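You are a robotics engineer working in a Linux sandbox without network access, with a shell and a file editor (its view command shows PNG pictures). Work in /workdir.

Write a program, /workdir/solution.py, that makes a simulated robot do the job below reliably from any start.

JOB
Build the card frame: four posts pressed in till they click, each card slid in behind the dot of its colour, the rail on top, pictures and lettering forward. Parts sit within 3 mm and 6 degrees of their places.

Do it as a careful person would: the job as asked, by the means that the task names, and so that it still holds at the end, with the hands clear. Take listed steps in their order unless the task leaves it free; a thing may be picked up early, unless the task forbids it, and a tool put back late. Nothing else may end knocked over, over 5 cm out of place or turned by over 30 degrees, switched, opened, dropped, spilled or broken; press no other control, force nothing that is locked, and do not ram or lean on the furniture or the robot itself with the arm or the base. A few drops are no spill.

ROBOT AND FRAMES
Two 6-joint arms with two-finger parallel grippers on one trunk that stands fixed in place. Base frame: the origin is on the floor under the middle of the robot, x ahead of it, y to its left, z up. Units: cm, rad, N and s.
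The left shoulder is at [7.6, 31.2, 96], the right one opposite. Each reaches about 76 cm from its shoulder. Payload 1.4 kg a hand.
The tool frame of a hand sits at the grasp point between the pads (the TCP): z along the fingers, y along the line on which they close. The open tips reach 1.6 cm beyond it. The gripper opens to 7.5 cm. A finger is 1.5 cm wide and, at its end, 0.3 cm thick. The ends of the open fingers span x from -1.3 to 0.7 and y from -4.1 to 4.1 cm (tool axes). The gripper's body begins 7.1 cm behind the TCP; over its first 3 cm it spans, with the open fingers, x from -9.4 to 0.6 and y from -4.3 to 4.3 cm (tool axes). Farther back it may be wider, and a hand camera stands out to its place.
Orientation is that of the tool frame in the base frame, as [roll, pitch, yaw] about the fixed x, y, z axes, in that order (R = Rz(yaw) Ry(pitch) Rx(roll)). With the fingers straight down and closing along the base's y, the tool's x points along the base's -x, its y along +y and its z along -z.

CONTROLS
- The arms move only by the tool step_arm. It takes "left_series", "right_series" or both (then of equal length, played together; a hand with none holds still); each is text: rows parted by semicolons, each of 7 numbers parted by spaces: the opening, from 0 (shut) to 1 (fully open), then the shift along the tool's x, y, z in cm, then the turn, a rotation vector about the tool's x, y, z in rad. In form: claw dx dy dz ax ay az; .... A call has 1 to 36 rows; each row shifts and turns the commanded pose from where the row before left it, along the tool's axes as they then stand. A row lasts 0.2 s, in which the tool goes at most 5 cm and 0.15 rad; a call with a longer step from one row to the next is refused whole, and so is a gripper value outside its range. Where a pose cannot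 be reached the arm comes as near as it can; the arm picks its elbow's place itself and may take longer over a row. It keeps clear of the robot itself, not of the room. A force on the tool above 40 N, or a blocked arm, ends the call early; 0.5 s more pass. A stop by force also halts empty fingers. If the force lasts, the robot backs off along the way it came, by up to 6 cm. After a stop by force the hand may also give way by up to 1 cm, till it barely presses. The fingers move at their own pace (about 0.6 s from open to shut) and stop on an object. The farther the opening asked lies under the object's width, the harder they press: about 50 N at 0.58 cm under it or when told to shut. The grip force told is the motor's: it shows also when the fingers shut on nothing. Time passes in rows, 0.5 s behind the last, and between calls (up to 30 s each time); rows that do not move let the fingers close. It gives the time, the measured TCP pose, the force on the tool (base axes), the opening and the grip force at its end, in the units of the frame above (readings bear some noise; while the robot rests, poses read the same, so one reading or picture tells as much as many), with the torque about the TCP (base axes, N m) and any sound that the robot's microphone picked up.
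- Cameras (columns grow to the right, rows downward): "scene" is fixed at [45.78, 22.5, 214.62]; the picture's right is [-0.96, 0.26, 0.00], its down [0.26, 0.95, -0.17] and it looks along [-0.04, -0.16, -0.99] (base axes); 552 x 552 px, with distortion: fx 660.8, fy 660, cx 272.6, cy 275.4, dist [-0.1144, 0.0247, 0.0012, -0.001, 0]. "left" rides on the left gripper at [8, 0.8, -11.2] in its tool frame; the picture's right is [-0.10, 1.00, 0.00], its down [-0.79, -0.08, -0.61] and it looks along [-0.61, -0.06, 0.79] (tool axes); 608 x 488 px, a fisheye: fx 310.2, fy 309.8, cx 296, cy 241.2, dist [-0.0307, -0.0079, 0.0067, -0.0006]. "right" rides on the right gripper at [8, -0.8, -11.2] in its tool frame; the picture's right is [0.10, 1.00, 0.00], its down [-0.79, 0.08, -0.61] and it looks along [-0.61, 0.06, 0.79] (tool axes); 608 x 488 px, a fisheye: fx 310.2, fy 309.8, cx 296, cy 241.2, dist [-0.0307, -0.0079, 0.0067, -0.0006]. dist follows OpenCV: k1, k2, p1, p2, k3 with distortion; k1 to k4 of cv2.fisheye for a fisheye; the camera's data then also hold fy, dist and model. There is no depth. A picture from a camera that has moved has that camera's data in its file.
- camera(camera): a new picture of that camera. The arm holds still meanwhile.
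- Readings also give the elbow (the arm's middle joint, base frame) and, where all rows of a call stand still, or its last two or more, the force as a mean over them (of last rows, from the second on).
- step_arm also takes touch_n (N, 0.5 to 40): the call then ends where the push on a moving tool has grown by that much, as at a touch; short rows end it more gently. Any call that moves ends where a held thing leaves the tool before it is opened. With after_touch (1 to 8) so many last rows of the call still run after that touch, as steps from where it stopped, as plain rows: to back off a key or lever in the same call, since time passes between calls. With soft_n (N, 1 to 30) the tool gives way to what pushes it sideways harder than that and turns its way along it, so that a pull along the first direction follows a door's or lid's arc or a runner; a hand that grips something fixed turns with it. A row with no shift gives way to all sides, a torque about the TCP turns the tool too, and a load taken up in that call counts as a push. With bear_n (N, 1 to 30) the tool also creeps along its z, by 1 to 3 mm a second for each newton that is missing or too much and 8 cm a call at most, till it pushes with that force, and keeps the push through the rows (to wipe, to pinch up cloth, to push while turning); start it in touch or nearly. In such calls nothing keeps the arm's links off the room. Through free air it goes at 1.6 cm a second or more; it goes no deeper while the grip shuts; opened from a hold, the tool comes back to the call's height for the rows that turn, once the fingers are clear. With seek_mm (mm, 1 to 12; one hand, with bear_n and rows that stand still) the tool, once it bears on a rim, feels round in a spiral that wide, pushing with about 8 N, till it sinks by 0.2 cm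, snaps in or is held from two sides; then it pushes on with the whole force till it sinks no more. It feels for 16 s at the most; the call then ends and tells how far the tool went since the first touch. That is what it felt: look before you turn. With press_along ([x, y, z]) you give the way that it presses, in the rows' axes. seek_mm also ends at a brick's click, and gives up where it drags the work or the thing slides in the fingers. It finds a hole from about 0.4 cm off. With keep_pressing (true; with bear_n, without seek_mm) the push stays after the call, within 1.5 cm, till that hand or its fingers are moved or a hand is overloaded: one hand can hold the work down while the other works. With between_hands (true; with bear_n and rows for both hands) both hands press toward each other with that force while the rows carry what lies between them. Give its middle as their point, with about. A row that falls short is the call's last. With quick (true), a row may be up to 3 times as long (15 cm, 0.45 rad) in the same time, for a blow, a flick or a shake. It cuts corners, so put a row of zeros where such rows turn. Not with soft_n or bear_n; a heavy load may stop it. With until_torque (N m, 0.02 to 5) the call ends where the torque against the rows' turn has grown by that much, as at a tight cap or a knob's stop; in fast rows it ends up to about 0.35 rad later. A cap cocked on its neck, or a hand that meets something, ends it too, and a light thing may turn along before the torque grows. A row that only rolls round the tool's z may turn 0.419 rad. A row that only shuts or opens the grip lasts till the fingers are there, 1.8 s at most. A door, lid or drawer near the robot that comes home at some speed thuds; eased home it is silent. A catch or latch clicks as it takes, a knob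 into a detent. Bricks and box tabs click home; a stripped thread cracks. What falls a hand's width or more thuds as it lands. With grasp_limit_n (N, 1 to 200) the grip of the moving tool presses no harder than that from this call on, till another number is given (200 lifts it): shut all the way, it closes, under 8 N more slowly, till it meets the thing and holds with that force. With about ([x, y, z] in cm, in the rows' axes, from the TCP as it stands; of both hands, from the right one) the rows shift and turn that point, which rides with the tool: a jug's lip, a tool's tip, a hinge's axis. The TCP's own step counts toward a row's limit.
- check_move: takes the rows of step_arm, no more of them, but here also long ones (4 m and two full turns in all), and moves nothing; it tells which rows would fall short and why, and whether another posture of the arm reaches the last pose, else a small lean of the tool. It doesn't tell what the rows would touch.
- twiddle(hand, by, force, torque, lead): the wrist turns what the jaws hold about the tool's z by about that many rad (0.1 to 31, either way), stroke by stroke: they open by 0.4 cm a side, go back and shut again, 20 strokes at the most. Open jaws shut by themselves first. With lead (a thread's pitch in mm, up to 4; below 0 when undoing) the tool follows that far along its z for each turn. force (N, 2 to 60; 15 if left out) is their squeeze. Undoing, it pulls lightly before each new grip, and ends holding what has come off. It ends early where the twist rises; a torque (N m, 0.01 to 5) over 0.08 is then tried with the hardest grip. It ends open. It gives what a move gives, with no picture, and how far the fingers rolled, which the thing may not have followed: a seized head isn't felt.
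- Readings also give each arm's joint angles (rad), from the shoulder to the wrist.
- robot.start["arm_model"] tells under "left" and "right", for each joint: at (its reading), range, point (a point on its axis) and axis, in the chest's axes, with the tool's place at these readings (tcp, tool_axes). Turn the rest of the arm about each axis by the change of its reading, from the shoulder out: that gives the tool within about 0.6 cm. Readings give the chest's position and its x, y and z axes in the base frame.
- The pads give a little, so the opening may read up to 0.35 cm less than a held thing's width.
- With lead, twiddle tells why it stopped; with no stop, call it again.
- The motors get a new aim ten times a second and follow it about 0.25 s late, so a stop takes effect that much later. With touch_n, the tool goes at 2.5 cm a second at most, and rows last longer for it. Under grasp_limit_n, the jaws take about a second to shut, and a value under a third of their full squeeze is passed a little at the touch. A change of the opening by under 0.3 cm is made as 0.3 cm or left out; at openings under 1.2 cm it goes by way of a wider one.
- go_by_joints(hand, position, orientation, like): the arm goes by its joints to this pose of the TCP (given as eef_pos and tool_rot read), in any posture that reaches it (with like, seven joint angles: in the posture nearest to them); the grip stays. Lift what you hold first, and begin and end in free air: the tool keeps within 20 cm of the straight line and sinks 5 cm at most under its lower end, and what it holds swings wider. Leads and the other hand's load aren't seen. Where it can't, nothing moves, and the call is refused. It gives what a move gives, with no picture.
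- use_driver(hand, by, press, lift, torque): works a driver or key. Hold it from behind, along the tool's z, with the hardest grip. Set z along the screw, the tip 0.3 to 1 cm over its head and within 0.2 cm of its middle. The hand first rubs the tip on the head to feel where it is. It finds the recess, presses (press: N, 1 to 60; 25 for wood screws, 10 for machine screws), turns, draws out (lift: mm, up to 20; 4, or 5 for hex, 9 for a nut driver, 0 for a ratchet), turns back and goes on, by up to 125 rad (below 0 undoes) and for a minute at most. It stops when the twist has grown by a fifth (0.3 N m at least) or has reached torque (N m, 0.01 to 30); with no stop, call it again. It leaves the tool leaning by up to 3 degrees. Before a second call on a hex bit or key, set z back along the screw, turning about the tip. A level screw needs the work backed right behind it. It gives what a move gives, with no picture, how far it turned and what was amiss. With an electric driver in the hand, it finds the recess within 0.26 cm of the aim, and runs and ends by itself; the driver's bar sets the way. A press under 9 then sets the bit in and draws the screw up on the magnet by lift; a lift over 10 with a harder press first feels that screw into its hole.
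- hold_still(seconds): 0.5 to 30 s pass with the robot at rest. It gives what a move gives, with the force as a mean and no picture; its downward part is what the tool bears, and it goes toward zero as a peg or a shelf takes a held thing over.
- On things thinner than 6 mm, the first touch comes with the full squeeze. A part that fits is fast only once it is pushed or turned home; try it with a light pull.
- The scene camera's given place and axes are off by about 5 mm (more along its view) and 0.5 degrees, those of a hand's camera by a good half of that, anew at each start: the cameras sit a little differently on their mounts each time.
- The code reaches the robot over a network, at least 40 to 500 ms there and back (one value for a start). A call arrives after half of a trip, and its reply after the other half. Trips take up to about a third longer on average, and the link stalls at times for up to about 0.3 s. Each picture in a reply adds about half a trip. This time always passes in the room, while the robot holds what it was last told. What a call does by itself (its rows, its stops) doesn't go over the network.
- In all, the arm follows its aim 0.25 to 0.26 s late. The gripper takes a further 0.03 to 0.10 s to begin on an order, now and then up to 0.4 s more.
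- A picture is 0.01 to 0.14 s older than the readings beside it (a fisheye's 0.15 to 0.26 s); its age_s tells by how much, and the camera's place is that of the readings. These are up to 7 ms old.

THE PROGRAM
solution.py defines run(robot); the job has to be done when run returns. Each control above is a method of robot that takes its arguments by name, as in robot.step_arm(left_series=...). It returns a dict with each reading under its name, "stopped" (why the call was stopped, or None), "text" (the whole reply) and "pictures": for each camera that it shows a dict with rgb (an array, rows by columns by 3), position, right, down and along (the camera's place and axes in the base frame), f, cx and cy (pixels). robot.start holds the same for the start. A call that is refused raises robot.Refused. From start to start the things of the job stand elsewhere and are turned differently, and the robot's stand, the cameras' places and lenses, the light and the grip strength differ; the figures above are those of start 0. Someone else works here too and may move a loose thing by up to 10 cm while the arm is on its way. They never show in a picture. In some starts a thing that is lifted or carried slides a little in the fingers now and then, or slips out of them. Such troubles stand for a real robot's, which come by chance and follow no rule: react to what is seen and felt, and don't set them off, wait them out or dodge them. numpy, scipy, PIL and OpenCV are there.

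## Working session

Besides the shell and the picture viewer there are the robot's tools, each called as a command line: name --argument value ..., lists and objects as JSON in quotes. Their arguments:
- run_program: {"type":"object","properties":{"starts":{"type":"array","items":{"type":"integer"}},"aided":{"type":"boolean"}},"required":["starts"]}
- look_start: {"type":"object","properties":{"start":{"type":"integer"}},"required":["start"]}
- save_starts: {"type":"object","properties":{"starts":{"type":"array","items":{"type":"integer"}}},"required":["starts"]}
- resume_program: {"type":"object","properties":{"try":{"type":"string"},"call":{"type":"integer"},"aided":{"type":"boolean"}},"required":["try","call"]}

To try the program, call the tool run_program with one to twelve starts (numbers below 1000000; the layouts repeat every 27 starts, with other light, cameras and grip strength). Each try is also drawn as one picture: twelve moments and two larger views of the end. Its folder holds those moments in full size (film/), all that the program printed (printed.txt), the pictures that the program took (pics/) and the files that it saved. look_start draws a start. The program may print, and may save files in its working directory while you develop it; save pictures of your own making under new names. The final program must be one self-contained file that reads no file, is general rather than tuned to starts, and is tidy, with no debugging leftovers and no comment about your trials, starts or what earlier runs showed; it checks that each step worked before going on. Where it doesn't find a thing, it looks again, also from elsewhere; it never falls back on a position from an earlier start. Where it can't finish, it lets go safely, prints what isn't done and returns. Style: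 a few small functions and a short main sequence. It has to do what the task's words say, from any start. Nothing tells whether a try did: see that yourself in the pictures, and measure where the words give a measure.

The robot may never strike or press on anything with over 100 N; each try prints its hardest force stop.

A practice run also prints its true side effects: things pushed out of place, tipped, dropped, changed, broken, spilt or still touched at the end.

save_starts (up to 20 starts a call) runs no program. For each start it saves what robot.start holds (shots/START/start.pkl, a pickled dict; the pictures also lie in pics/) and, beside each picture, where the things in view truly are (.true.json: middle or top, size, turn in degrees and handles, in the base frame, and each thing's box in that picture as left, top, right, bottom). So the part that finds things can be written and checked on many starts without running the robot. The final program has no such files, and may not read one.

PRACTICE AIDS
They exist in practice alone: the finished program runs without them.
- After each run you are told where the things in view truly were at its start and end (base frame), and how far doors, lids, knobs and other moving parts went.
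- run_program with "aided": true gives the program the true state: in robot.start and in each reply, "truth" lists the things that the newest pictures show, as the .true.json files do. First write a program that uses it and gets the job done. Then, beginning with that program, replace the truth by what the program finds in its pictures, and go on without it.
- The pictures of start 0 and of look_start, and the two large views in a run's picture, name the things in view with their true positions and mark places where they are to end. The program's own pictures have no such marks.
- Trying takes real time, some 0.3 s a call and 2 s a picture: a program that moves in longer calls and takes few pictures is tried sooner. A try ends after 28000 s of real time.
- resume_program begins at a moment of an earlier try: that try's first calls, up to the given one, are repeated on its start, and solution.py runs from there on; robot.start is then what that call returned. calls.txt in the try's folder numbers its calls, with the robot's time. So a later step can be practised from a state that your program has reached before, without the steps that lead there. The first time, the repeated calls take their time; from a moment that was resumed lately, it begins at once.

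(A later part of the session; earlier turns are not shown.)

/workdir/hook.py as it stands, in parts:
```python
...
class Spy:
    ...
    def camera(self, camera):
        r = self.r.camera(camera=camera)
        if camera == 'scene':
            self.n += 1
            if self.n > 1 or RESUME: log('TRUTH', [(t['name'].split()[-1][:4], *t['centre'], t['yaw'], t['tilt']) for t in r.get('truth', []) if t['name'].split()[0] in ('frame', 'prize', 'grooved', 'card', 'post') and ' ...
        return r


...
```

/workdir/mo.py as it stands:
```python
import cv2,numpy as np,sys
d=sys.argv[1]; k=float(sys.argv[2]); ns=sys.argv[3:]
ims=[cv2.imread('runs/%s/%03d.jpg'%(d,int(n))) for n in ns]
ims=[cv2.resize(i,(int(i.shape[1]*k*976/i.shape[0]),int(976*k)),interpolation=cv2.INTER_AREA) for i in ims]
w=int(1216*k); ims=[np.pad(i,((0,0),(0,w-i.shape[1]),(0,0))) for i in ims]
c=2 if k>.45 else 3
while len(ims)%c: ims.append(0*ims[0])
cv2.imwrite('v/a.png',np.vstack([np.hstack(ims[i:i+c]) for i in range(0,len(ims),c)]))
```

```bash
cd /workdir && awk '/^TASK the blue/{f=1} f' runs/024_start26/log.txt | grep -E "^(TASK|look|seen|in hand|sunk|hover|SETB)" | cut -c1-150 | sed -n '1,32p'; grep -n "^TASK the blue" -A2 runs/024_start26/log.txt | cut -c1-120; grep TRUTH runs/024_start26/log.txt | tail -2 | cut -c1-600
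```

```text
TASK the blue card 8.4 right 4.026331076305404 [ -0.3   0.    8.2   0.  170.    0. ] t 593.2
look 91 r t604 0.77 378 card 0.79 103 s0.78 jump [ 0.08  0.18  0.39 -0.2  -0.54 -0.08]
look 92 r t609 0.80 349 card 0.80 103 s0.79 jump [-0.   -0.06 -0.02  0.02 -0.04 -0.08]
look 93 r t616 0.81 321 jump [-0.06 -0.26 -0.   -0.16  0.13 -0.36]
look 94 r t622 0.82 569 base 0.97 97 s0.86 card 0.78 121 s0.79 jump [ 0.15 -0.12 -0.11  0.1   0.03 -0.28]
look 95 l t625 0.87 1092 base 0.95 258 s0.87 card 0.76 78 s0.77 jump [ 0.01 -0.05  0.   -0.21 -0.04 -0.11]
in hand [ -0.03   0.02   8.11   0.17 169.78   0.22]
hover [0. 0.] [-0.   -0.02 12.11 -0.   -0.02 12.13]
sunk [-0.03  0.   11.05 -0.03 -0.   11.07] [1.2 0.2 0.1]
sunk [-0.12  0.22 10.37 -0.12  0.24 10.37] [ 0.5 -1.4  7.9]
look 96 r t635 0.83 575 base 0.96 93 s0.84 card 0.80 117 s0.81 jump [-0.06 -0.12  0.04 -0.21 -0.25 -0.09]
look 97 l t625 0.86 1053 base 0.95 258 s0.87 card 0.61 64 s0.61 jump [-0.02 -0.02  0.02  0.04 -0.02  0.01]
seen [-0.34  0.15 10.56 -0.34  0.17 10.47] [  0.16   0.03   8.01   0.23 168.64   0.41]
hover [-0.  0.] [-0.16  0.11 12.14 -0.16  0.13 12.13]
hover [-0.  0.] [-0.13 -0.07 12.11 -0.13 -0.06 12.1 ]
hover [-0.  0.] [ 0.08  0.04 12.08  0.08  0.04 12.08]
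sunk [ 0.11 -0.07 11.57  0.11 -0.05 11.59] [2.4 0.8 8.6]
look 98 r t647 0.82 569 base 0.98 83 s0.86 card 0.77 125 s0.77 jump [ 0.    0.05  0.01  0.07 -0.04  0.01]
look 99 l t625 0.86 1069 base 0.95 258 s0.87 card 0.68 78 s0.68 jump [ 0.    0.02 -0.   -0.02 -0.    0.01]
seen [-0.04 -0.06 11.65 -0.04 -0.05 11.61] [  0.2    0.03   7.97   0.08 168.17   0.39]
hover [ 0. -0.] [-0.01 -0.01 12.11 -0.01 -0.02 12.11]
sunk [-0.01  0.06 11.6  -0.01  0.06 11.61] [2.5 1.3 7.7]
look 100 r t654 0.81 574 base 0.96 82 s0.87 card 0.75 127 s0.75 jump [ 0.01 -0.01 -0.05 -0.15  0.03 -0.04]
look 101 l t625 0.86 1067 base 0.94 258 s0.87 card 0.63 78 s0.64 jump [ 0.01  0.    0.    0.    0.01 -0.01]
seen [-0.07  0.06 11.6  -0.07  0.06 11.6 ] [  0.27   0.03   7.93   0.11 168.03   0.38]
hover [0.03 0.04] [ 0.28  0.08 11.96  0.28  0.07 11.96]
hover [0.03 0.04] [-0.03  0.01 12.02 -0.03  0.01 12.03]
sunk [-0.05  0.07 11.58 -0.05  0.06 11.59] [2.5 0.9 7.6]
look 102 r t663 0.81 574 base 0.95 82 s0.86 card 0.75 127 s0.75 jump [-0.03 -0.01  0.05  0.11 -0.06  0.07]
look 103 l t625 0.86 1067 base 0.94 258 s0.87 card 0.65 78 s0.65 jump [-0.    0.   -0.   -0.01 -0.01 -0.  ]
seen [-0.03  0.05 11.63 -0.03  0.05 11.64] [  0.26   0.03   7.93   0.1  168.1    0.4 ]
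hover [-0.07 -0.01] [-0.05  0.01 12.04 -0.05 -0.01 12.06]
301:TASK the blue card 8.4 right 4.026331076305404 [ -0.3   0.    8.2   0.  170.    0. ] t 593.2
302-look 91 r t604 0.77 378 card 0.79 103 s0.78 jump [ 0.08  0.18  0.39 -0.2  -0.54 -0.08]
303-miss [-0.37  0.34  1.27 -0.32 -1.03  0.31]
--
424:TASK the blue card 8.4 right 3.089511843345694 [ -0.3   0.    8.2   0.  170.    0. ] t 764.2
425-hold 0.69 0.72 6
426-look 129 r t768 0.83 565 base 0.98 93 s0.88 card 0.80 122 s0.80 jump [ 0.06  0.17 -0.02  0.17 -0.25 -0.06]
--
540:TASK the blue card 8.4 right 3.0897930018204245 [ -0.3   0.    8.2   0.  170.    0. ] t 911.8
541-look 164 r t915 0.82 582 base 0.96 112 s0.89 card 0.76 112 s0.76 jump [ 0.03  0.06 -0.06  0.3  -0.13  0.07]
542-look 165 l t919 0.89 1477 base 0.95 232 s0.89 card 0.89 88 s0.90 jump [ 0.   -0.01  0.1  -0.07  0.02  0.22]
TRUTH [('base', 37.9, -9.7, 76.1, -86.0, 0), ('card', 54.9, -36.5, 81.1, -81.0, 0), ('card', 37.9, -9.7, 82.3, -86.0, 0), ('card', 24.0, -46.4, 99.5, 0.0, 2), ('rail', 49.2, 39.8, 75.8, -63.0, 0), ('post', 37.0, 2.9, 82.5, -85.0, 0), ('post', 38.9, -22.3, 82.5, -86.0, 0), ('post', 37.6, -5.5, 82.5, 94.0, 0), ('post', 38.2, -13.9, 82.5, -85.0, 0), ('hold', 48.8, -36.3, 76.3, -81.0, 0)]
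TRUTH [('base', 37.9, -9.7, 76.1, -86.0, 0), ('card', 54.9, -36.5, 81.1, -81.0, 0), ('card', 37.9, -9.7, 82.3, -86.0, 0), ('card', 24.2, -46.5, 98.7, 0.0, 7), ('rail', 49.2, 39.8, 75.8, -63.0, 0), ('post', 37.0, 2.9, 82.5, -85.0, 0), ('post', 38.9, -22.3, 82.5, -86.0, 0), ('post', 37.6, -5.5, 82.5, 94.0, 0), ('post', 38.2, -13.9, 82.5, -85.0, 0), ('hold', 48.8, -36.3, 76.3, -81.0, 0)]
```

```bash
cd /workdir && python3 - <<'E'
import cv2,numpy as np,pickle
d='runs/024_start26/'
ims=[]
for n in (95,101,100,135):
    im=cv2.imread(d+'%03d.jpg'%n)
    ims.append(im)
crop=lambda i,x,y:i[y:y+520,x:x+680]
cv2.imwrite('v/a.png',np.vstack([np.hstack([crop(ims[0],330,150),crop(ims[1],330,150)]),np.hstack([crop(ims[2],260,100),crop(ims[3],330,150)])]))
E
```

```text
(no output)
```

View /workdir/v/a.png

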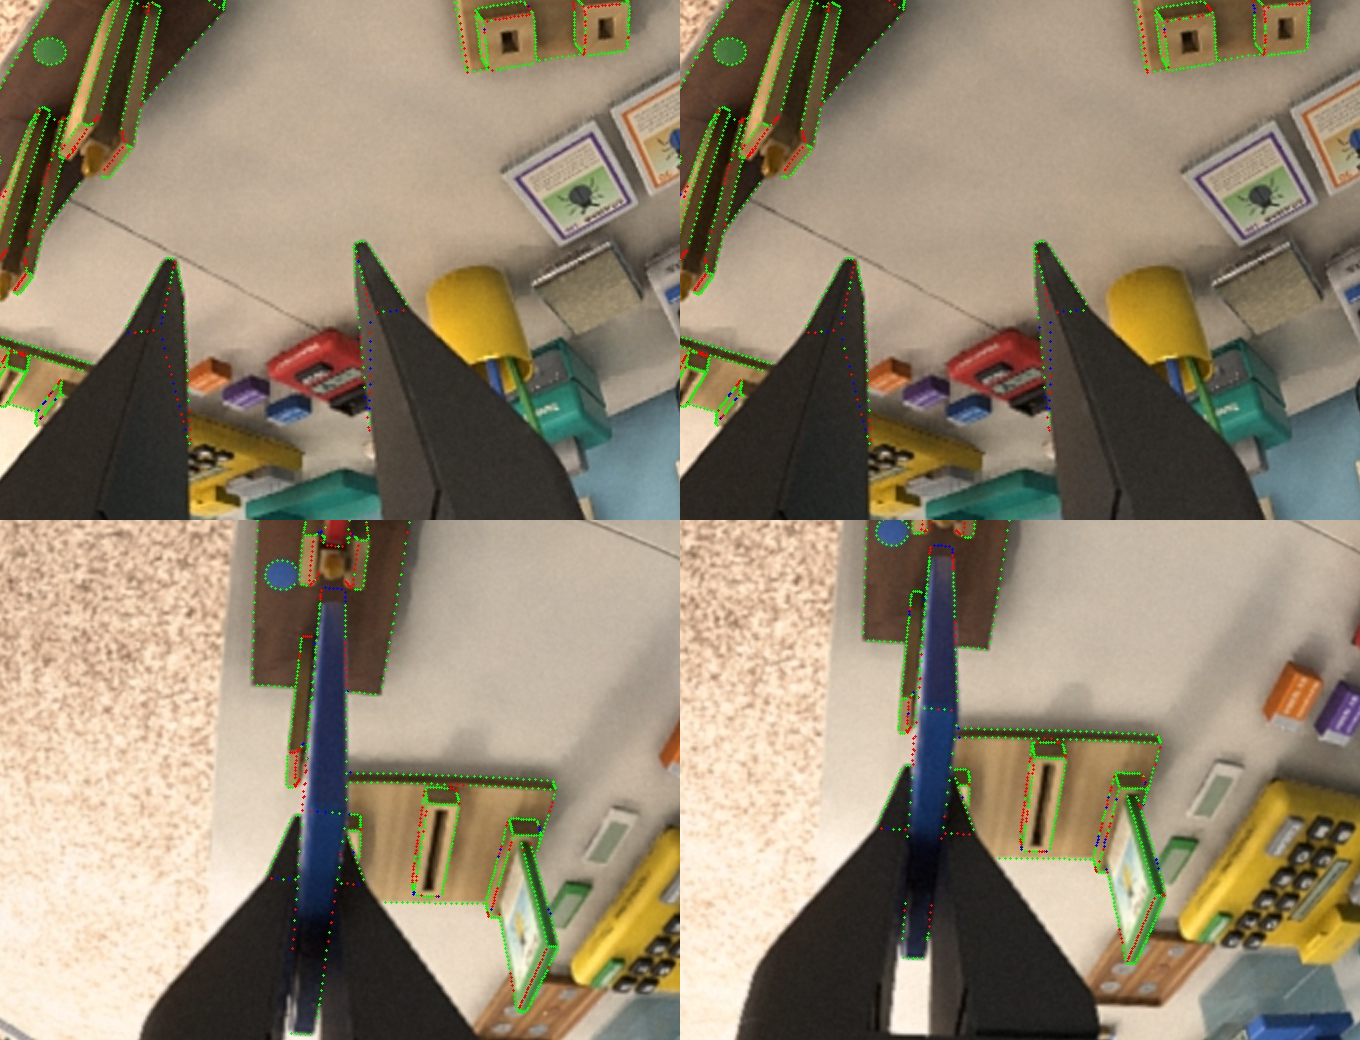

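```bash
cd /workdir && python3 - <<'E'
import cv2,numpy as np,pickle
d='runs/024_start26/'
a,b=[cv2.imread(d+'%03d.jpg'%n) for n in (95,101)]
c=lambda i:cv2.resize(i[350:750,0:400],None,fx=1.5,fy=1.5)
cv2.imwrite('v/a.png',np.hstack([cv2.resize(b,(748,600),interpolation=cv2.INTER_AREA),c(b)]))
E
```

```text
(no output)
```

View /workdir/v/a.png

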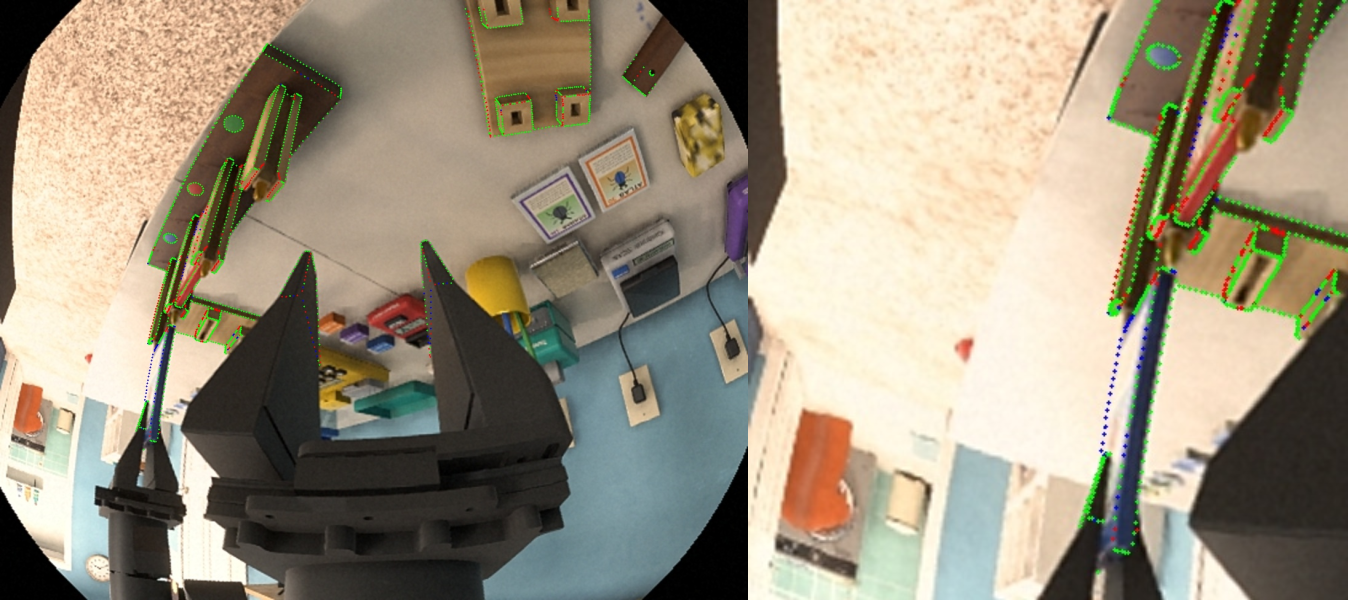

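```bash
cd /workdir && grep -n -B14 -A4 "SETBACK the base is not" runs/024_start26/log.txt | cut -c1-260; grep -n -B5 -A2 "SETBACK the rail is not" runs/024_start26/log.txt | cut -c1-260
```

```text
70-look 24 l t169 0.88 273 rail 0.91 154 s0.92 jump [ 0.07 -0.13 -0.16 -0.34 -0.03  0.1 ]
71-shift base 654.8179526416782 64.01729831737156 [-15.   -1.5 -16. ] 64.01729831737156 [-15.   -1.5 -16. ]
72-DRAG base [ 53.25  -9.44  75.     0.     0.   -74.68] [ 38.25 -10.94  75.    -0.    -0.   -90.68] 3.5330417706754926 right [  -0.     -0.2     4.5  -116.4   116.4    20.53]
73-look 25 r t179 0.91 881 post 0.97 98 s0.97 jump [-0.05  0.13 -0.07  0.    0.24  0.14]
74-miss [-0.02 -0.16  1.08  0.47 -0.27  0.09]
75-look 26 r t184 0.92 650 post 0.98 65 s0.98 jump [ 0.25 -0.17  0.07  0.07  0.27 -0.37]
76-miss [ 0.06 -0.09  0.31  0.19 -0.17 -0.1 ]
77-width 1.62
78-lag [ 0.26 -1.64  1.2   4.41  1.97 -4.02] [7.2 3.7 0.3] [ 2.19  0.56  0.02 -0.64 -4.61  2.85]
79-lag [-0.06 -1.43  0.93  4.04  3.24 -4.85] [ 5.8  3.9 -2.2] [-0.13 -0.36  0.03 -1.51 -0.4   0.76]
80-lag [-0.31 -1.17  0.56  3.66  4.38 -5.59] [ 3.6  1.6 -1.8] [-0.17 -0.39  0.01 -1.41 -0.28  0.63]
81-lag [-0.52 -0.88  0.16  3.42  5.51 -6.02] [ 4.9  0.6 -2.5] [-0.11 -0.36  0.03 -1.22 -0.4   0.31]
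82-dragged [ 38.36 -11.62  75.    -0.    -0.   -89.31]
83-look 27 r t206 0.52 1220 base 0.06 269 s0.16 (base 0.17 366) jump [-0.07  0.15  0.01 -0.19 -0.03  0.02]
84:SETBACK the base is not where it was
85-KEEP state_206.pkl
86-TRUTH [('base', 42.6, -11.1, 76.1, -78.0, 0), ('card', 54.9, -36.5, 81.1, -81.0, 0), ('card', 48.6, -35.2, 81.1, -81.0, 0), ('card', 43.1, -38.5, 81.1, -81.0, 0), ('rail', 49.2, 39.8, 75.8, -63.0, 0), ('post', 45.0, 24.2, 82.4, -118.0, 0), ('post', 53.8, 19
87-find base [0.68 0.2  0.5  0.9  0.31 0.4  0.3  0.37 0.49 0.4 ]
88-look 28 None t0 0.84 1205
44-spots 814 0.0
45-ASIDE [38.5  40.   75.    0.    0.   86.77] 3.179394210783292 [  0.   0.   2.   0. 160.   0.]
46-look 15 l t108 0.71 439 rail 0.58 153 s0.54 jump [-0.15  0.11 -0.23  0.23 -0.16 -0.12]
47-miss [-0.33 -0.37  0.35  0.44 -0.03 -0.5 ]
48-look 16 l t111 0.64 386 rail 0.48 156 s0.43 (rail 0.48 156) jump [ 0.03  0.01  0.04 -0.08 -0.02 -0.14]
49:SETBACK the rail is not where it was
50-KEEP state_111.pkl
51-TRUTH [('base', 53.3, -9.5, 76.1, -75.0, 0), ('card', 54.9, -36.5, 81.1, -81.0, 0), ('card', 48.6, -35.2, 81.1, -81.0, 0), ('card', 43.1, -38.5, 81.1, -81.0, 0), ('rail', 38.1, -10.6, 75.8, -93.0, 0), ('post', 45.0, 24.2, 82.4, -118.0, 0), ('post', 53.8, 19
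```

```bash
cd /workdir && python3 mo.py 024_start26 .55 15 16 26 27
```

```text
(no output)
```

View /workdir/v/a.png

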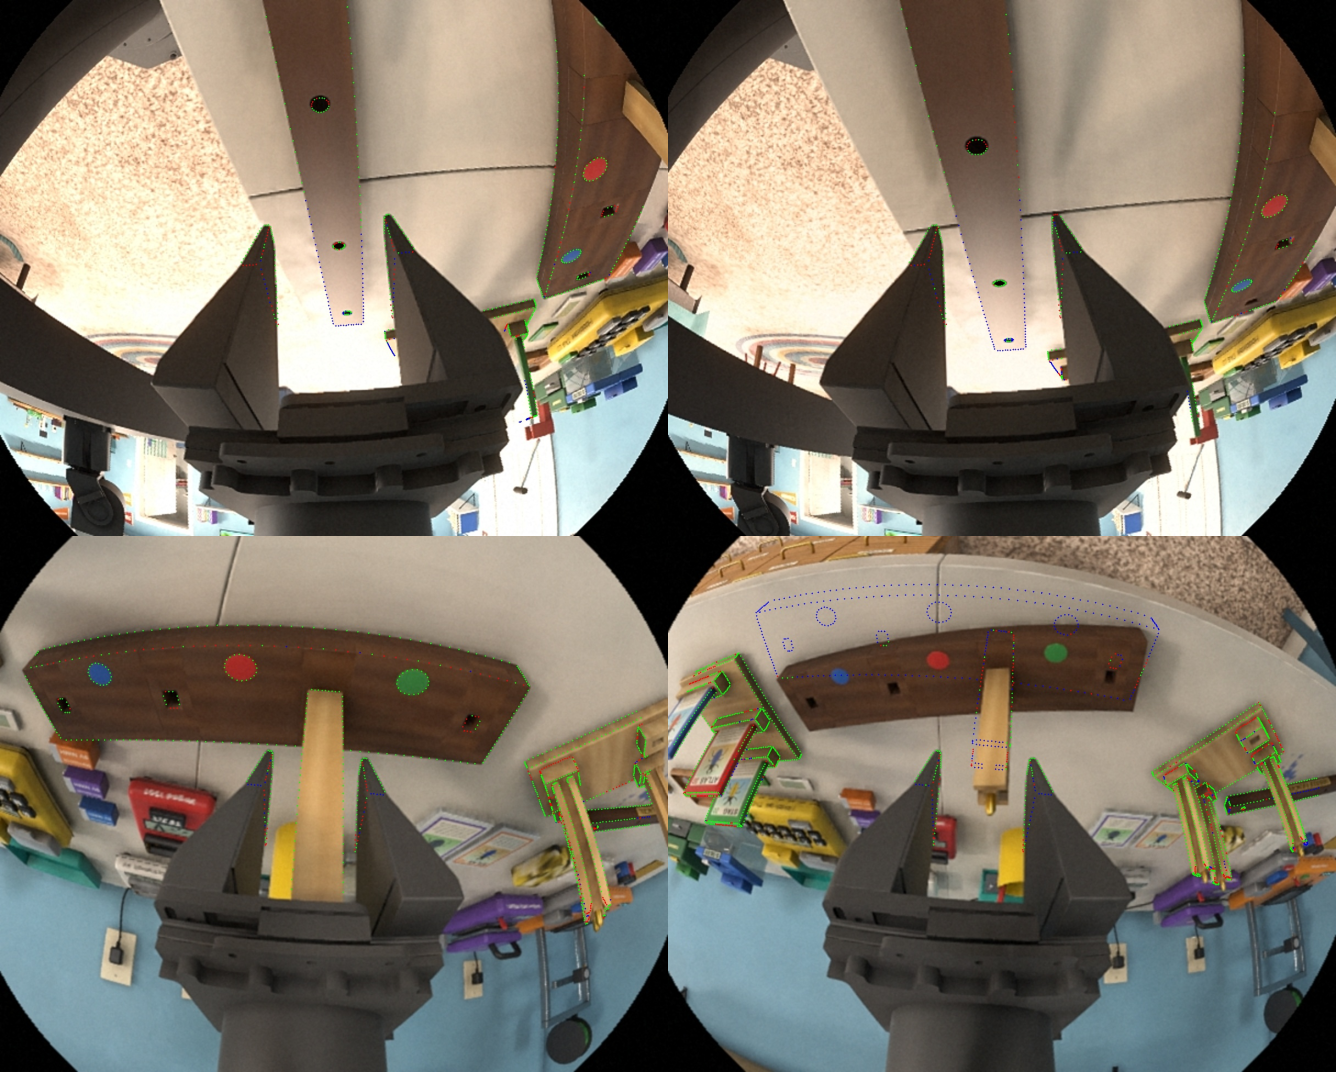

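```bash
cd /workdir && awk '$2>183 && $2<208' runs/024_start26/calls.txt; cp solution.py sol_dev.py; cat > solution.py <<'E'
import cv2, numpy as np
def run(robot):
    print(robot.start['text'])
    for c in ('right','left','scene'):
        r=robot.camera(camera=c)
        cv2.imwrite(c+'.png',np.asarray(r['pictures'][c]['rgb'])[:,:,2::-1])
        print([(t['name'],t['centre'],t['yaw'],t['tilt']) for t in r.get('truth',[]) if t['name'] in('frame base','card holder')])
E
```

```text
83 184.5 s step_arm
84 184.8 s camera
85 187.3 s step_arm
86 189.5 s step_arm
87 190.9 s step_arm
88 196.3 s step_arm
89 198.2 s step_arm
90 199.4 s step_arm
91 200.6 s step_arm
92 202.6 s step_arm
93 204.0 s step_arm
94 206.2 s step_arm
95 206.5 s camera
```

```bash
cd /workdir && python3 build.py && wc -l *.py && cat build.py hook.py head.txt && cat geo.py mod.py
```

```text
   143 arm.py
   129 arm0.py
    10 build.py
    28 dd.py
    32 dl.py
    49 dry.py
    92 dv.py
     6 ed.py
    22 ex.py
   124 find.py
    48 fit0.py
   141 geo.py
   178 geo0.py
    59 hook.py
   595 job.py
    43 kin.py
    42 ld.py
     8 mo.py
    86 mod.py
    32 mod0.py
    16 mont.py
   167 plan.py
     8 plot.py
   178 see.py
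    19 sm.py
  1276 sol_019.py
  1537 sol_dev.py
  1537 solution.py
     8 st.py
    17 t1.py
     9 t10.py
    15 t11.py
    17 t12.py
     7 t13.py
    39 t14.py
    22 t15.py
    29 t16.py
    17 t17.py
     5 t18.py
    43 t19.py
    13 t2.py
    41 t20.py
    10 t21.py
     9 t22.py
    10 t23.py
    41 t24.py
     8 t25.py
    11 t26.py
    10 t27.py
    11 t28.py
    26 t29.py
    20 t3.py
    23 t30.py
     8 t31.py
    10 t32.py
    13 t33.py
     9 t34.py
    22 t35.py
     9 t36.py
    20 t37.py
    17 t38.py
     8 t39.py
    14 t4.py
    13 t40.py
    28 t5.py
    17 t6.py
    10 t7.py
    16 t8.py
    16 t9.py
    17 tab.py
     7 up.py
  7320 total
import re,sys
dev='final' not in sys.argv
out=open('head.txt').read()
for n in ('geo','mod','see','find','kin','arm','plan','job'):
    s=open(n+'.py').read()
    s=re.sub(r'^from (geo|mod|see|find|kin|arm|plan) import \*\n','',s,flags=re.M)
    if not dev: s=''.join(l for l in s.splitlines(True) if not l.rstrip().endswith('# DEV'))
    out+=s.strip('\n')+'\n\n\n'
if dev: out+=open('hook.py').read().replace('RESUME = None','RESUME = %r'%next(('/workdir/'+a for a in sys.argv if a.endswith('.pkl')),None))
open('solution.py','w').write(out.rstrip('\n')+'\n')
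N_SHOT = [0]
def shot(arm, o, bench, before, wanted, load):
    import pickle
    N_SHOT[0] += 1
    view, k = o.view, 2
    im = cv2.resize(np.ascontiguousarray(np.asarray(view.data['rgb'])[:, :, :3]), None, fx=k, fy=k, interpolation=cv2.INTER_CUBIC)
    if len(o.point):
        j = (o.weight * np.exp(-o.offset ** 2 / 8)).argmax(1); n = np.arange(len(j))
        for p, d, w in zip((view.pixels(o.point) + .5) * k - .5, o.offset[n, j], o.weight[n, j]):
            cv2.circle(im, (int(p[0] * 16), int(p[1] * 16)), 16, (0, 0, 255) if w < .12 else (0, 255, 0) if abs(d) < .8 else (255, 0, 0), -1, shift=4)
    cv2.imwrite('%03d.jpg' % N_SHOT[0], im[:, :, ::-1])
    pickle.dump(dict(pic=view.data, white=arm.white if arm else bench.white, things=[(t.name, t.world, t.parent.name if t.parent else None) for t in bench.things], cam=view.camera.world,
                     hand=arm and arm.hand.world, q=arm and arm.q, width=arm and arm.width, load=arm and arm.load and bench.things.index(arm.load)), open('%03d.pkl' % N_SHOT[0], 'wb'))
    log('look', N_SHOT[0], arm and arm.side[0], 't%d' % (arm.time if arm else 0), '%.2f %d' % o.agreement(*bench.things),
        *['%s %.2f %d s%.2f' % (t.name, *o.agreement(t), support([o], t, (1, 1, 1, 0, 0, 0))) for t in (*wanted, *([load] if load else []))], *['(%s %.2f %d)' % (t.name, *o.agreement(*family(t, bench.things))) for t in bench.loose() if (lambda a: a[0] < .5 and a[1] > 20)(o.agreement(*family(t, bench.things)))], *(['jump', twist(before, arm.hand.world)] if arm else []))


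def keep(bench):
    import pickle
    robot = bench.robot
    for o in (bench, *bench.arms): o.robot = None
    name = 'state_%d.pkl' % max(a.time for a in bench.arms)
    class P(pickle.Pickler):
        def persistent_id(self, o):
            for k, v in CLASSES.items():
                if v is o and (isinstance(v, (Grips, type)) and getattr(v, '__module__', '') == __name__): return k
    P(open(name, 'wb')).dump(bench)
    for o in (bench, *bench.arms): o.robot = robot
    log('KEEP', name)


RESUME = None
CLASSES = dict(globals())
real_run = run


class Spy:
    def __init__(self, robot): self.r, self.n = robot, 0
    def __getattr__(self, k): return getattr(self.r, k)
    def camera(self, camera):
        r = self.r.camera(camera=camera)
        if camera == 'scene':
            self.n += 1
            if self.n > 1 or RESUME: log('TRUTH', [(t['name'].split()[-1][:4], *t['centre'], t['yaw'], t['tilt']) for t in r.get('truth', []) if t['name'].split()[0] in ('frame', 'prize', 'grooved', 'card', 'post') and 'holder' in t['name'] or t['name'] in ('frame base', 'frame rail', 'prize card', 'grooved post')])
        return r


def run(robot):
    return real_run(Spy(robot))


if RESUME:
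    def Bench(robot):
        import pickle
        class U(pickle.Unpickler):
            def persistent_load(self, k): return CLASSES[k]
        bench = U(open(RESUME, 'rb')).load()
        for o in (bench, *bench.arms): o.robot = robot
        return bench
"""Build the card frame."""
import collections
import itertools

import cv2
import numpy as np
from scipy.spatial import ConvexHull
from scipy.spatial.transform import Rotation

def log(*a): print(*a, file=open('log.txt', 'a'), flush=True)  # DEV
np.set_printoptions(precision=2, suppress=True, linewidth=200)  # DEV
# ---------------------------------------------------------------- poses (cm, degrees)


def pose(at=(0, 0, 0), turn=(0, 0, 0)):
    """A 4x4 pose from a position and a rotation vector; many of them from arrays of these."""
    at, turn = np.broadcast_arrays(at, np.radians(turn))
    m = np.zeros(at.shape[:-1] + (4, 4))
    m[..., :3, :3] = Rotation.from_rotvec(turn.reshape(-1, 3).copy()).as_matrix().reshape(at.shape + (3,))
    m[..., :3, 3], m[..., 3, 3] = at, 1
    return m


def vector(m):
    """Position and rotation vector of a pose, in one array."""
    return np.r_[m[:3, 3], Rotation.from_matrix(m[:3, :3]).as_rotvec(degrees=True)]


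def moved(m, points):
    """The points as one pose, or each of many poses, places them."""
    shift = m[:3, 3] if m.ndim == 2 else m[..., None, :3, 3]
    return np.asarray(points, float) @ np.swapaxes(m[..., :3, :3], -1, -2) + shift


def twist(a, b):
    """The shift and turn, in the base frame's axes, that lead from pose a to pose b."""
    return np.r_[b[:3, 3] - a[:3, 3], vector(b @ inverse(a))[3:]]


def twisted(m, t):
    out = pose(turn=t[3:]) @ m
    out[..., :3, 3] = m[..., :3, 3] + t[:3]
    return out


def alike(a, b):
    """Whether two poses differ by less than about half a centimetre and ten degrees."""
    return norm(twist(a, b) / np.repeat((0.5, 10), 3)) < 1


def raised(m, height):
    return pose(np.multiply.outer(height, (0, 0, 1))) @ m


def unit(v):
    return v / (norm(v)[..., None] + 1e-12)


def norm(v):
    return np.linalg.norm(v, axis=-1)


def dot(a, b):
    return (a * b).sum(-1)


def product(*axes):
    return np.array(list(itertools.product(*axes)), float)


inverse = np.linalg.inv

# ---------------------------------------------------------------- shapes

DARK, WOOD, RED, GREEN, BLUE, BRASS, PAINT, GREY, HOLE, ANY = range(10)


class Solid:
    """A convex piece: its face planes, and points on its edges with the normals of the faces that meet there."""

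    def __init__(self, corners, stuff, edged=True, rounding=0.0):
        self.corners, self.stuff, self.rounding = np.array(corners, float), stuff, rounding
        self.planes = np.unique(ConvexHull(self.corners).equations.round(5) + 0.0, axis=0)
        on = abs(self.corners @ self.planes[:, :3].T + self.planes[:, 3]) < 1e-3
        edges = []
        for i, j in itertools.combinations(range(len(self.planes)) if edged else (), 2):
            ends = self.corners[on[:, i] & on[:, j]]
            if len(ends) == 2:
                count = int(7 * norm(ends[1] - ends[0]) ** 0.6)
                edges += [[p, self.planes[i, :3], self.planes[j, :3]] for p in np.linspace(*ends, count + 2)[1:-1]]
        self.edges = np.array(edges).reshape(-1, 3, 3)


def box(x, y, z, stuff, **options):
    return Solid(product(*[s if np.ndim(s) else (-s, s) for s in (x, y, z)]), stuff, **options)


class Mark:
    """A flat mark that faces up: points on its rim, each with the face's normal and the way out of the mark."""

    def __init__(self, at, size, stuff):
        self.at, self.stuff, self.rounding = np.array(at, float), stuff, 0.0
        if np.ndim(size):
            ways = [(np.array(w), np.array(w)[[1, 0, 2]]) for w in ((1, 0, 0), (-1, 0, 0), (0, 1, 0), (0, -1, 0))]
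            rim = [((out + s * along) * (*size, 0), out) for out, along in ways for s in (-0.5, 0, 0.5)]
        else:
            ways = [np.array([np.cos(a), np.sin(a), 0]) for a in np.arange(20) * np.pi / 10]
            rim = [(size * out, out) for out in ways]
        self.edges = np.array([[self.at + p, (0, 0, 1), out] for p, out in rim], float)


class Thing:
    """A rigid thing in a tree of things. `slack` tells how far its pose may be off, along and about its own axes."""

    def __init__(self, name, parent, local, slack, solids=(), marks=(), lies=((0, 0, 0),)):
        self.name, self.parent, self.local = name, parent, local
        self.slack, self.solids, self.marks = slack, list(solids), list(marks)
        self.lies, self.seats = pose(turn=lies), []     # how it can lie on the table, and what it may drop into
        corners = np.vstack([s.corners for s in solids] or [np.zeros(3)])
        self.low, self.high = corners.min(0), corners.max(0)
        self.middle, self.half = (self.low + self.high) / 2, (self.high - self.low) / 2

    @property
    def world(self):
        return self.local if self.parent is None else self.parent.world @ self.local

    @world.setter
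    def world(self, m):
        self.local = m if self.parent is None else inverse(self.parent.world) @ m

    def line(self):
        """This thing and all that carry it."""
        return [self] + (self.parent.line() if self.parent else [])

    def skin(self):
        """Points all over the box that holds the thing."""
        grid = product(*[np.linspace(a, b, int((b - a) / 1.6) + 2) for a, b in zip(self.low, self.high)])
        return grid[((grid == self.low) | (grid == self.high)).any(1)]

    def distance(self, points):
        """At least how far these points lie outside that box."""
        return (abs(moved(inverse(self.world), points) - self.middle) - self.half).max(-1)
from geo import *

TABLE = 75.0
PITCH = 8.4
SOCKETS, BAYS = PITCH * np.array([-1.5, -0.5, 0.5, 1.5]), PITCH * np.array([-1, 0, 1])
POST_SEATS = [(x, y, 2.2) for y in (-5, 5) for x in (-2.8, 2.8)]
CARD_SEATS = [(1.2, -6, 1.0), (-1.2, 0, 1.0), (1.2, 6, 1.0)]
DECK, POST_HEIGHT, TENON, PIN, CARD_HEIGHT = 2.2, 10.4, 1.1, 1.2, 10.2

NOWHERE = pose((0, 0, 1000))
FIXED = (0, 0, 0, 0, 0, 0)
SEATED = (0.02, 0.02, 0.02, 0.3, 0.3, 0.5)
HALF_TURN = pose(turn=(0, 0, 180))


def make_base():
    marks = [Mark((x, -2.2, DECK + 0.03), 0.8, PAINT) for x in BAYS] + [Mark((x, 0, DECK), (0.43, 0.62), HOLE) for x in SOCKETS]
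    return Thing("base", None, NOWHERE, FIXED, [box(15, 3.5, (0, DECK), DARK, rounding=0.17)], marks)


def make_rail():
    marks = [Mark((x, 0, 1.7), 0.3, HOLE) for x in SOCKETS]
    solids = [box(15, 1.2, (0, 1.7), DARK, rounding=0.05)]
    return Thing("rail", None, NOWHERE, FIXED, solids, marks, [(0, 0, 0), (90, 0, 0)])


def make_post(holder, seat):
    section = [(0.42, 0), (1, 0), (1, POST_HEIGHT), (0.68, POST_HEIGHT), (0.42, POST_HEIGHT - 0.8)]
    cheeks = [Solid([(x, side * y, z) for x in (-0.85, 0.85) for y, z in section], WOOD) for side in (-1, 1)]
    pin = box(0.25, 0.25, (POST_HEIGHT, POST_HEIGHT + PIN), BRASS, edged=False)
    rest = [box(0.4, 0.42, (0, POST_HEIGHT), WOOD, edged=False), box(0.35, 0.45, (-TENON, 0), WOOD, edged=False), pin]
    return Thing("post", holder, pose(seat), SEATED, cheeks + rest, lies=[(-90, 0, 0), (0, 90, 0)])


def make_card(holder, seat):
    solids = [box(3.7, 0.35, (0, CARD_HEIGHT), PAINT, rounding=0.06)]
    return Thing("card", holder, pose(seat), SEATED, solids, lies=[(90, 0, 0)])


def make_holder(name, plate, seats, collar):
    """A plate (half length, half width, height) with a collar of that measure round each seat."""
    collars = [box((x - collar[0], x + collar[0]), (y - collar[1], y + collar[1]), (plate[2], collar[2]), WOOD)
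               for x, y, _ in seats]
    return Thing(name, None, NOWHERE, FIXED, [box(*plate[:2], (0, plate[2]), WOOD, rounding=0.1)] + collars)


def make_finger(hand, side):
    tip = [(x, y, 1.6) for x in (0.65, -0.35) for y in (0, 0.3)]
    knee = [(x, y, -1.1) for x in (0.65, -2.8) for y in (0, 0.75)]
    root = [(x, y, -6.2) for x in (0.65, -8) for y in (0.45, 3)]
    return Thing("finger", hand, np.eye(4), FIXED, [Solid(np.array(tip + knee) * (1, side, 1), GREY),
                                                    Solid(np.array(knee + root) * (1, side, 1), GREY, edged=False)])


def make_hand():
    body = [box((-9.4, 0.7), 4.3, (-8, -6.2), GREY, edged=False), box((-9.4, 1), 5.5, (-14, -8), GREY, edged=False)]
    return Thing("hand", None, np.eye(4), (0.6, 0.6, 0.6, 2, 2, 2), body)


def make_trunk():
    """The plate that carries the arms, and their shoulders."""
    spans = [((-10, 17.5), 44, (70, 88)), ((0, 12.5), (23, 37), (70, 100.5)), ((0, 12.5), (-37, -23), (70, 100.5))]
    return [Thing("trunk", None, np.eye(4), FIXED, [box(*span, GREY, edged=False)]) for span in spans]


def on_table(thing, shift=0.2, turn=0.7):
    """The slack of a thing that may have slid on the table by that much."""
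    upward = abs(thing.world[2, :3]) > 0.7
    return np.r_[~upward * shift, upward * turn]


def in_grip(load, shift, turn):
    """The slack of a load that may have slid between the pads by that much."""
    across = abs(load.local[1, :3]) > 0.7
    return np.r_[np.where(across, 0.04, shift), np.where(across, turn, 0.3)]


def lowered(thing, m):
    """These poses, shifted up or down till the thing touches the table."""
    return raised(m, TABLE - moved(m, thing.skin())[..., 2].min(-1))


def resting(thing, m):
    """The pose nearest to this one in which the thing lies flat on the table."""
    up = m[:3, :3] @ np.round(m[2, :3] / 1.4)
    return lowered(thing, twisted(m, np.r_[0, 0, 0, np.degrees(np.cross(up, (0, 0, 1)))]))
```

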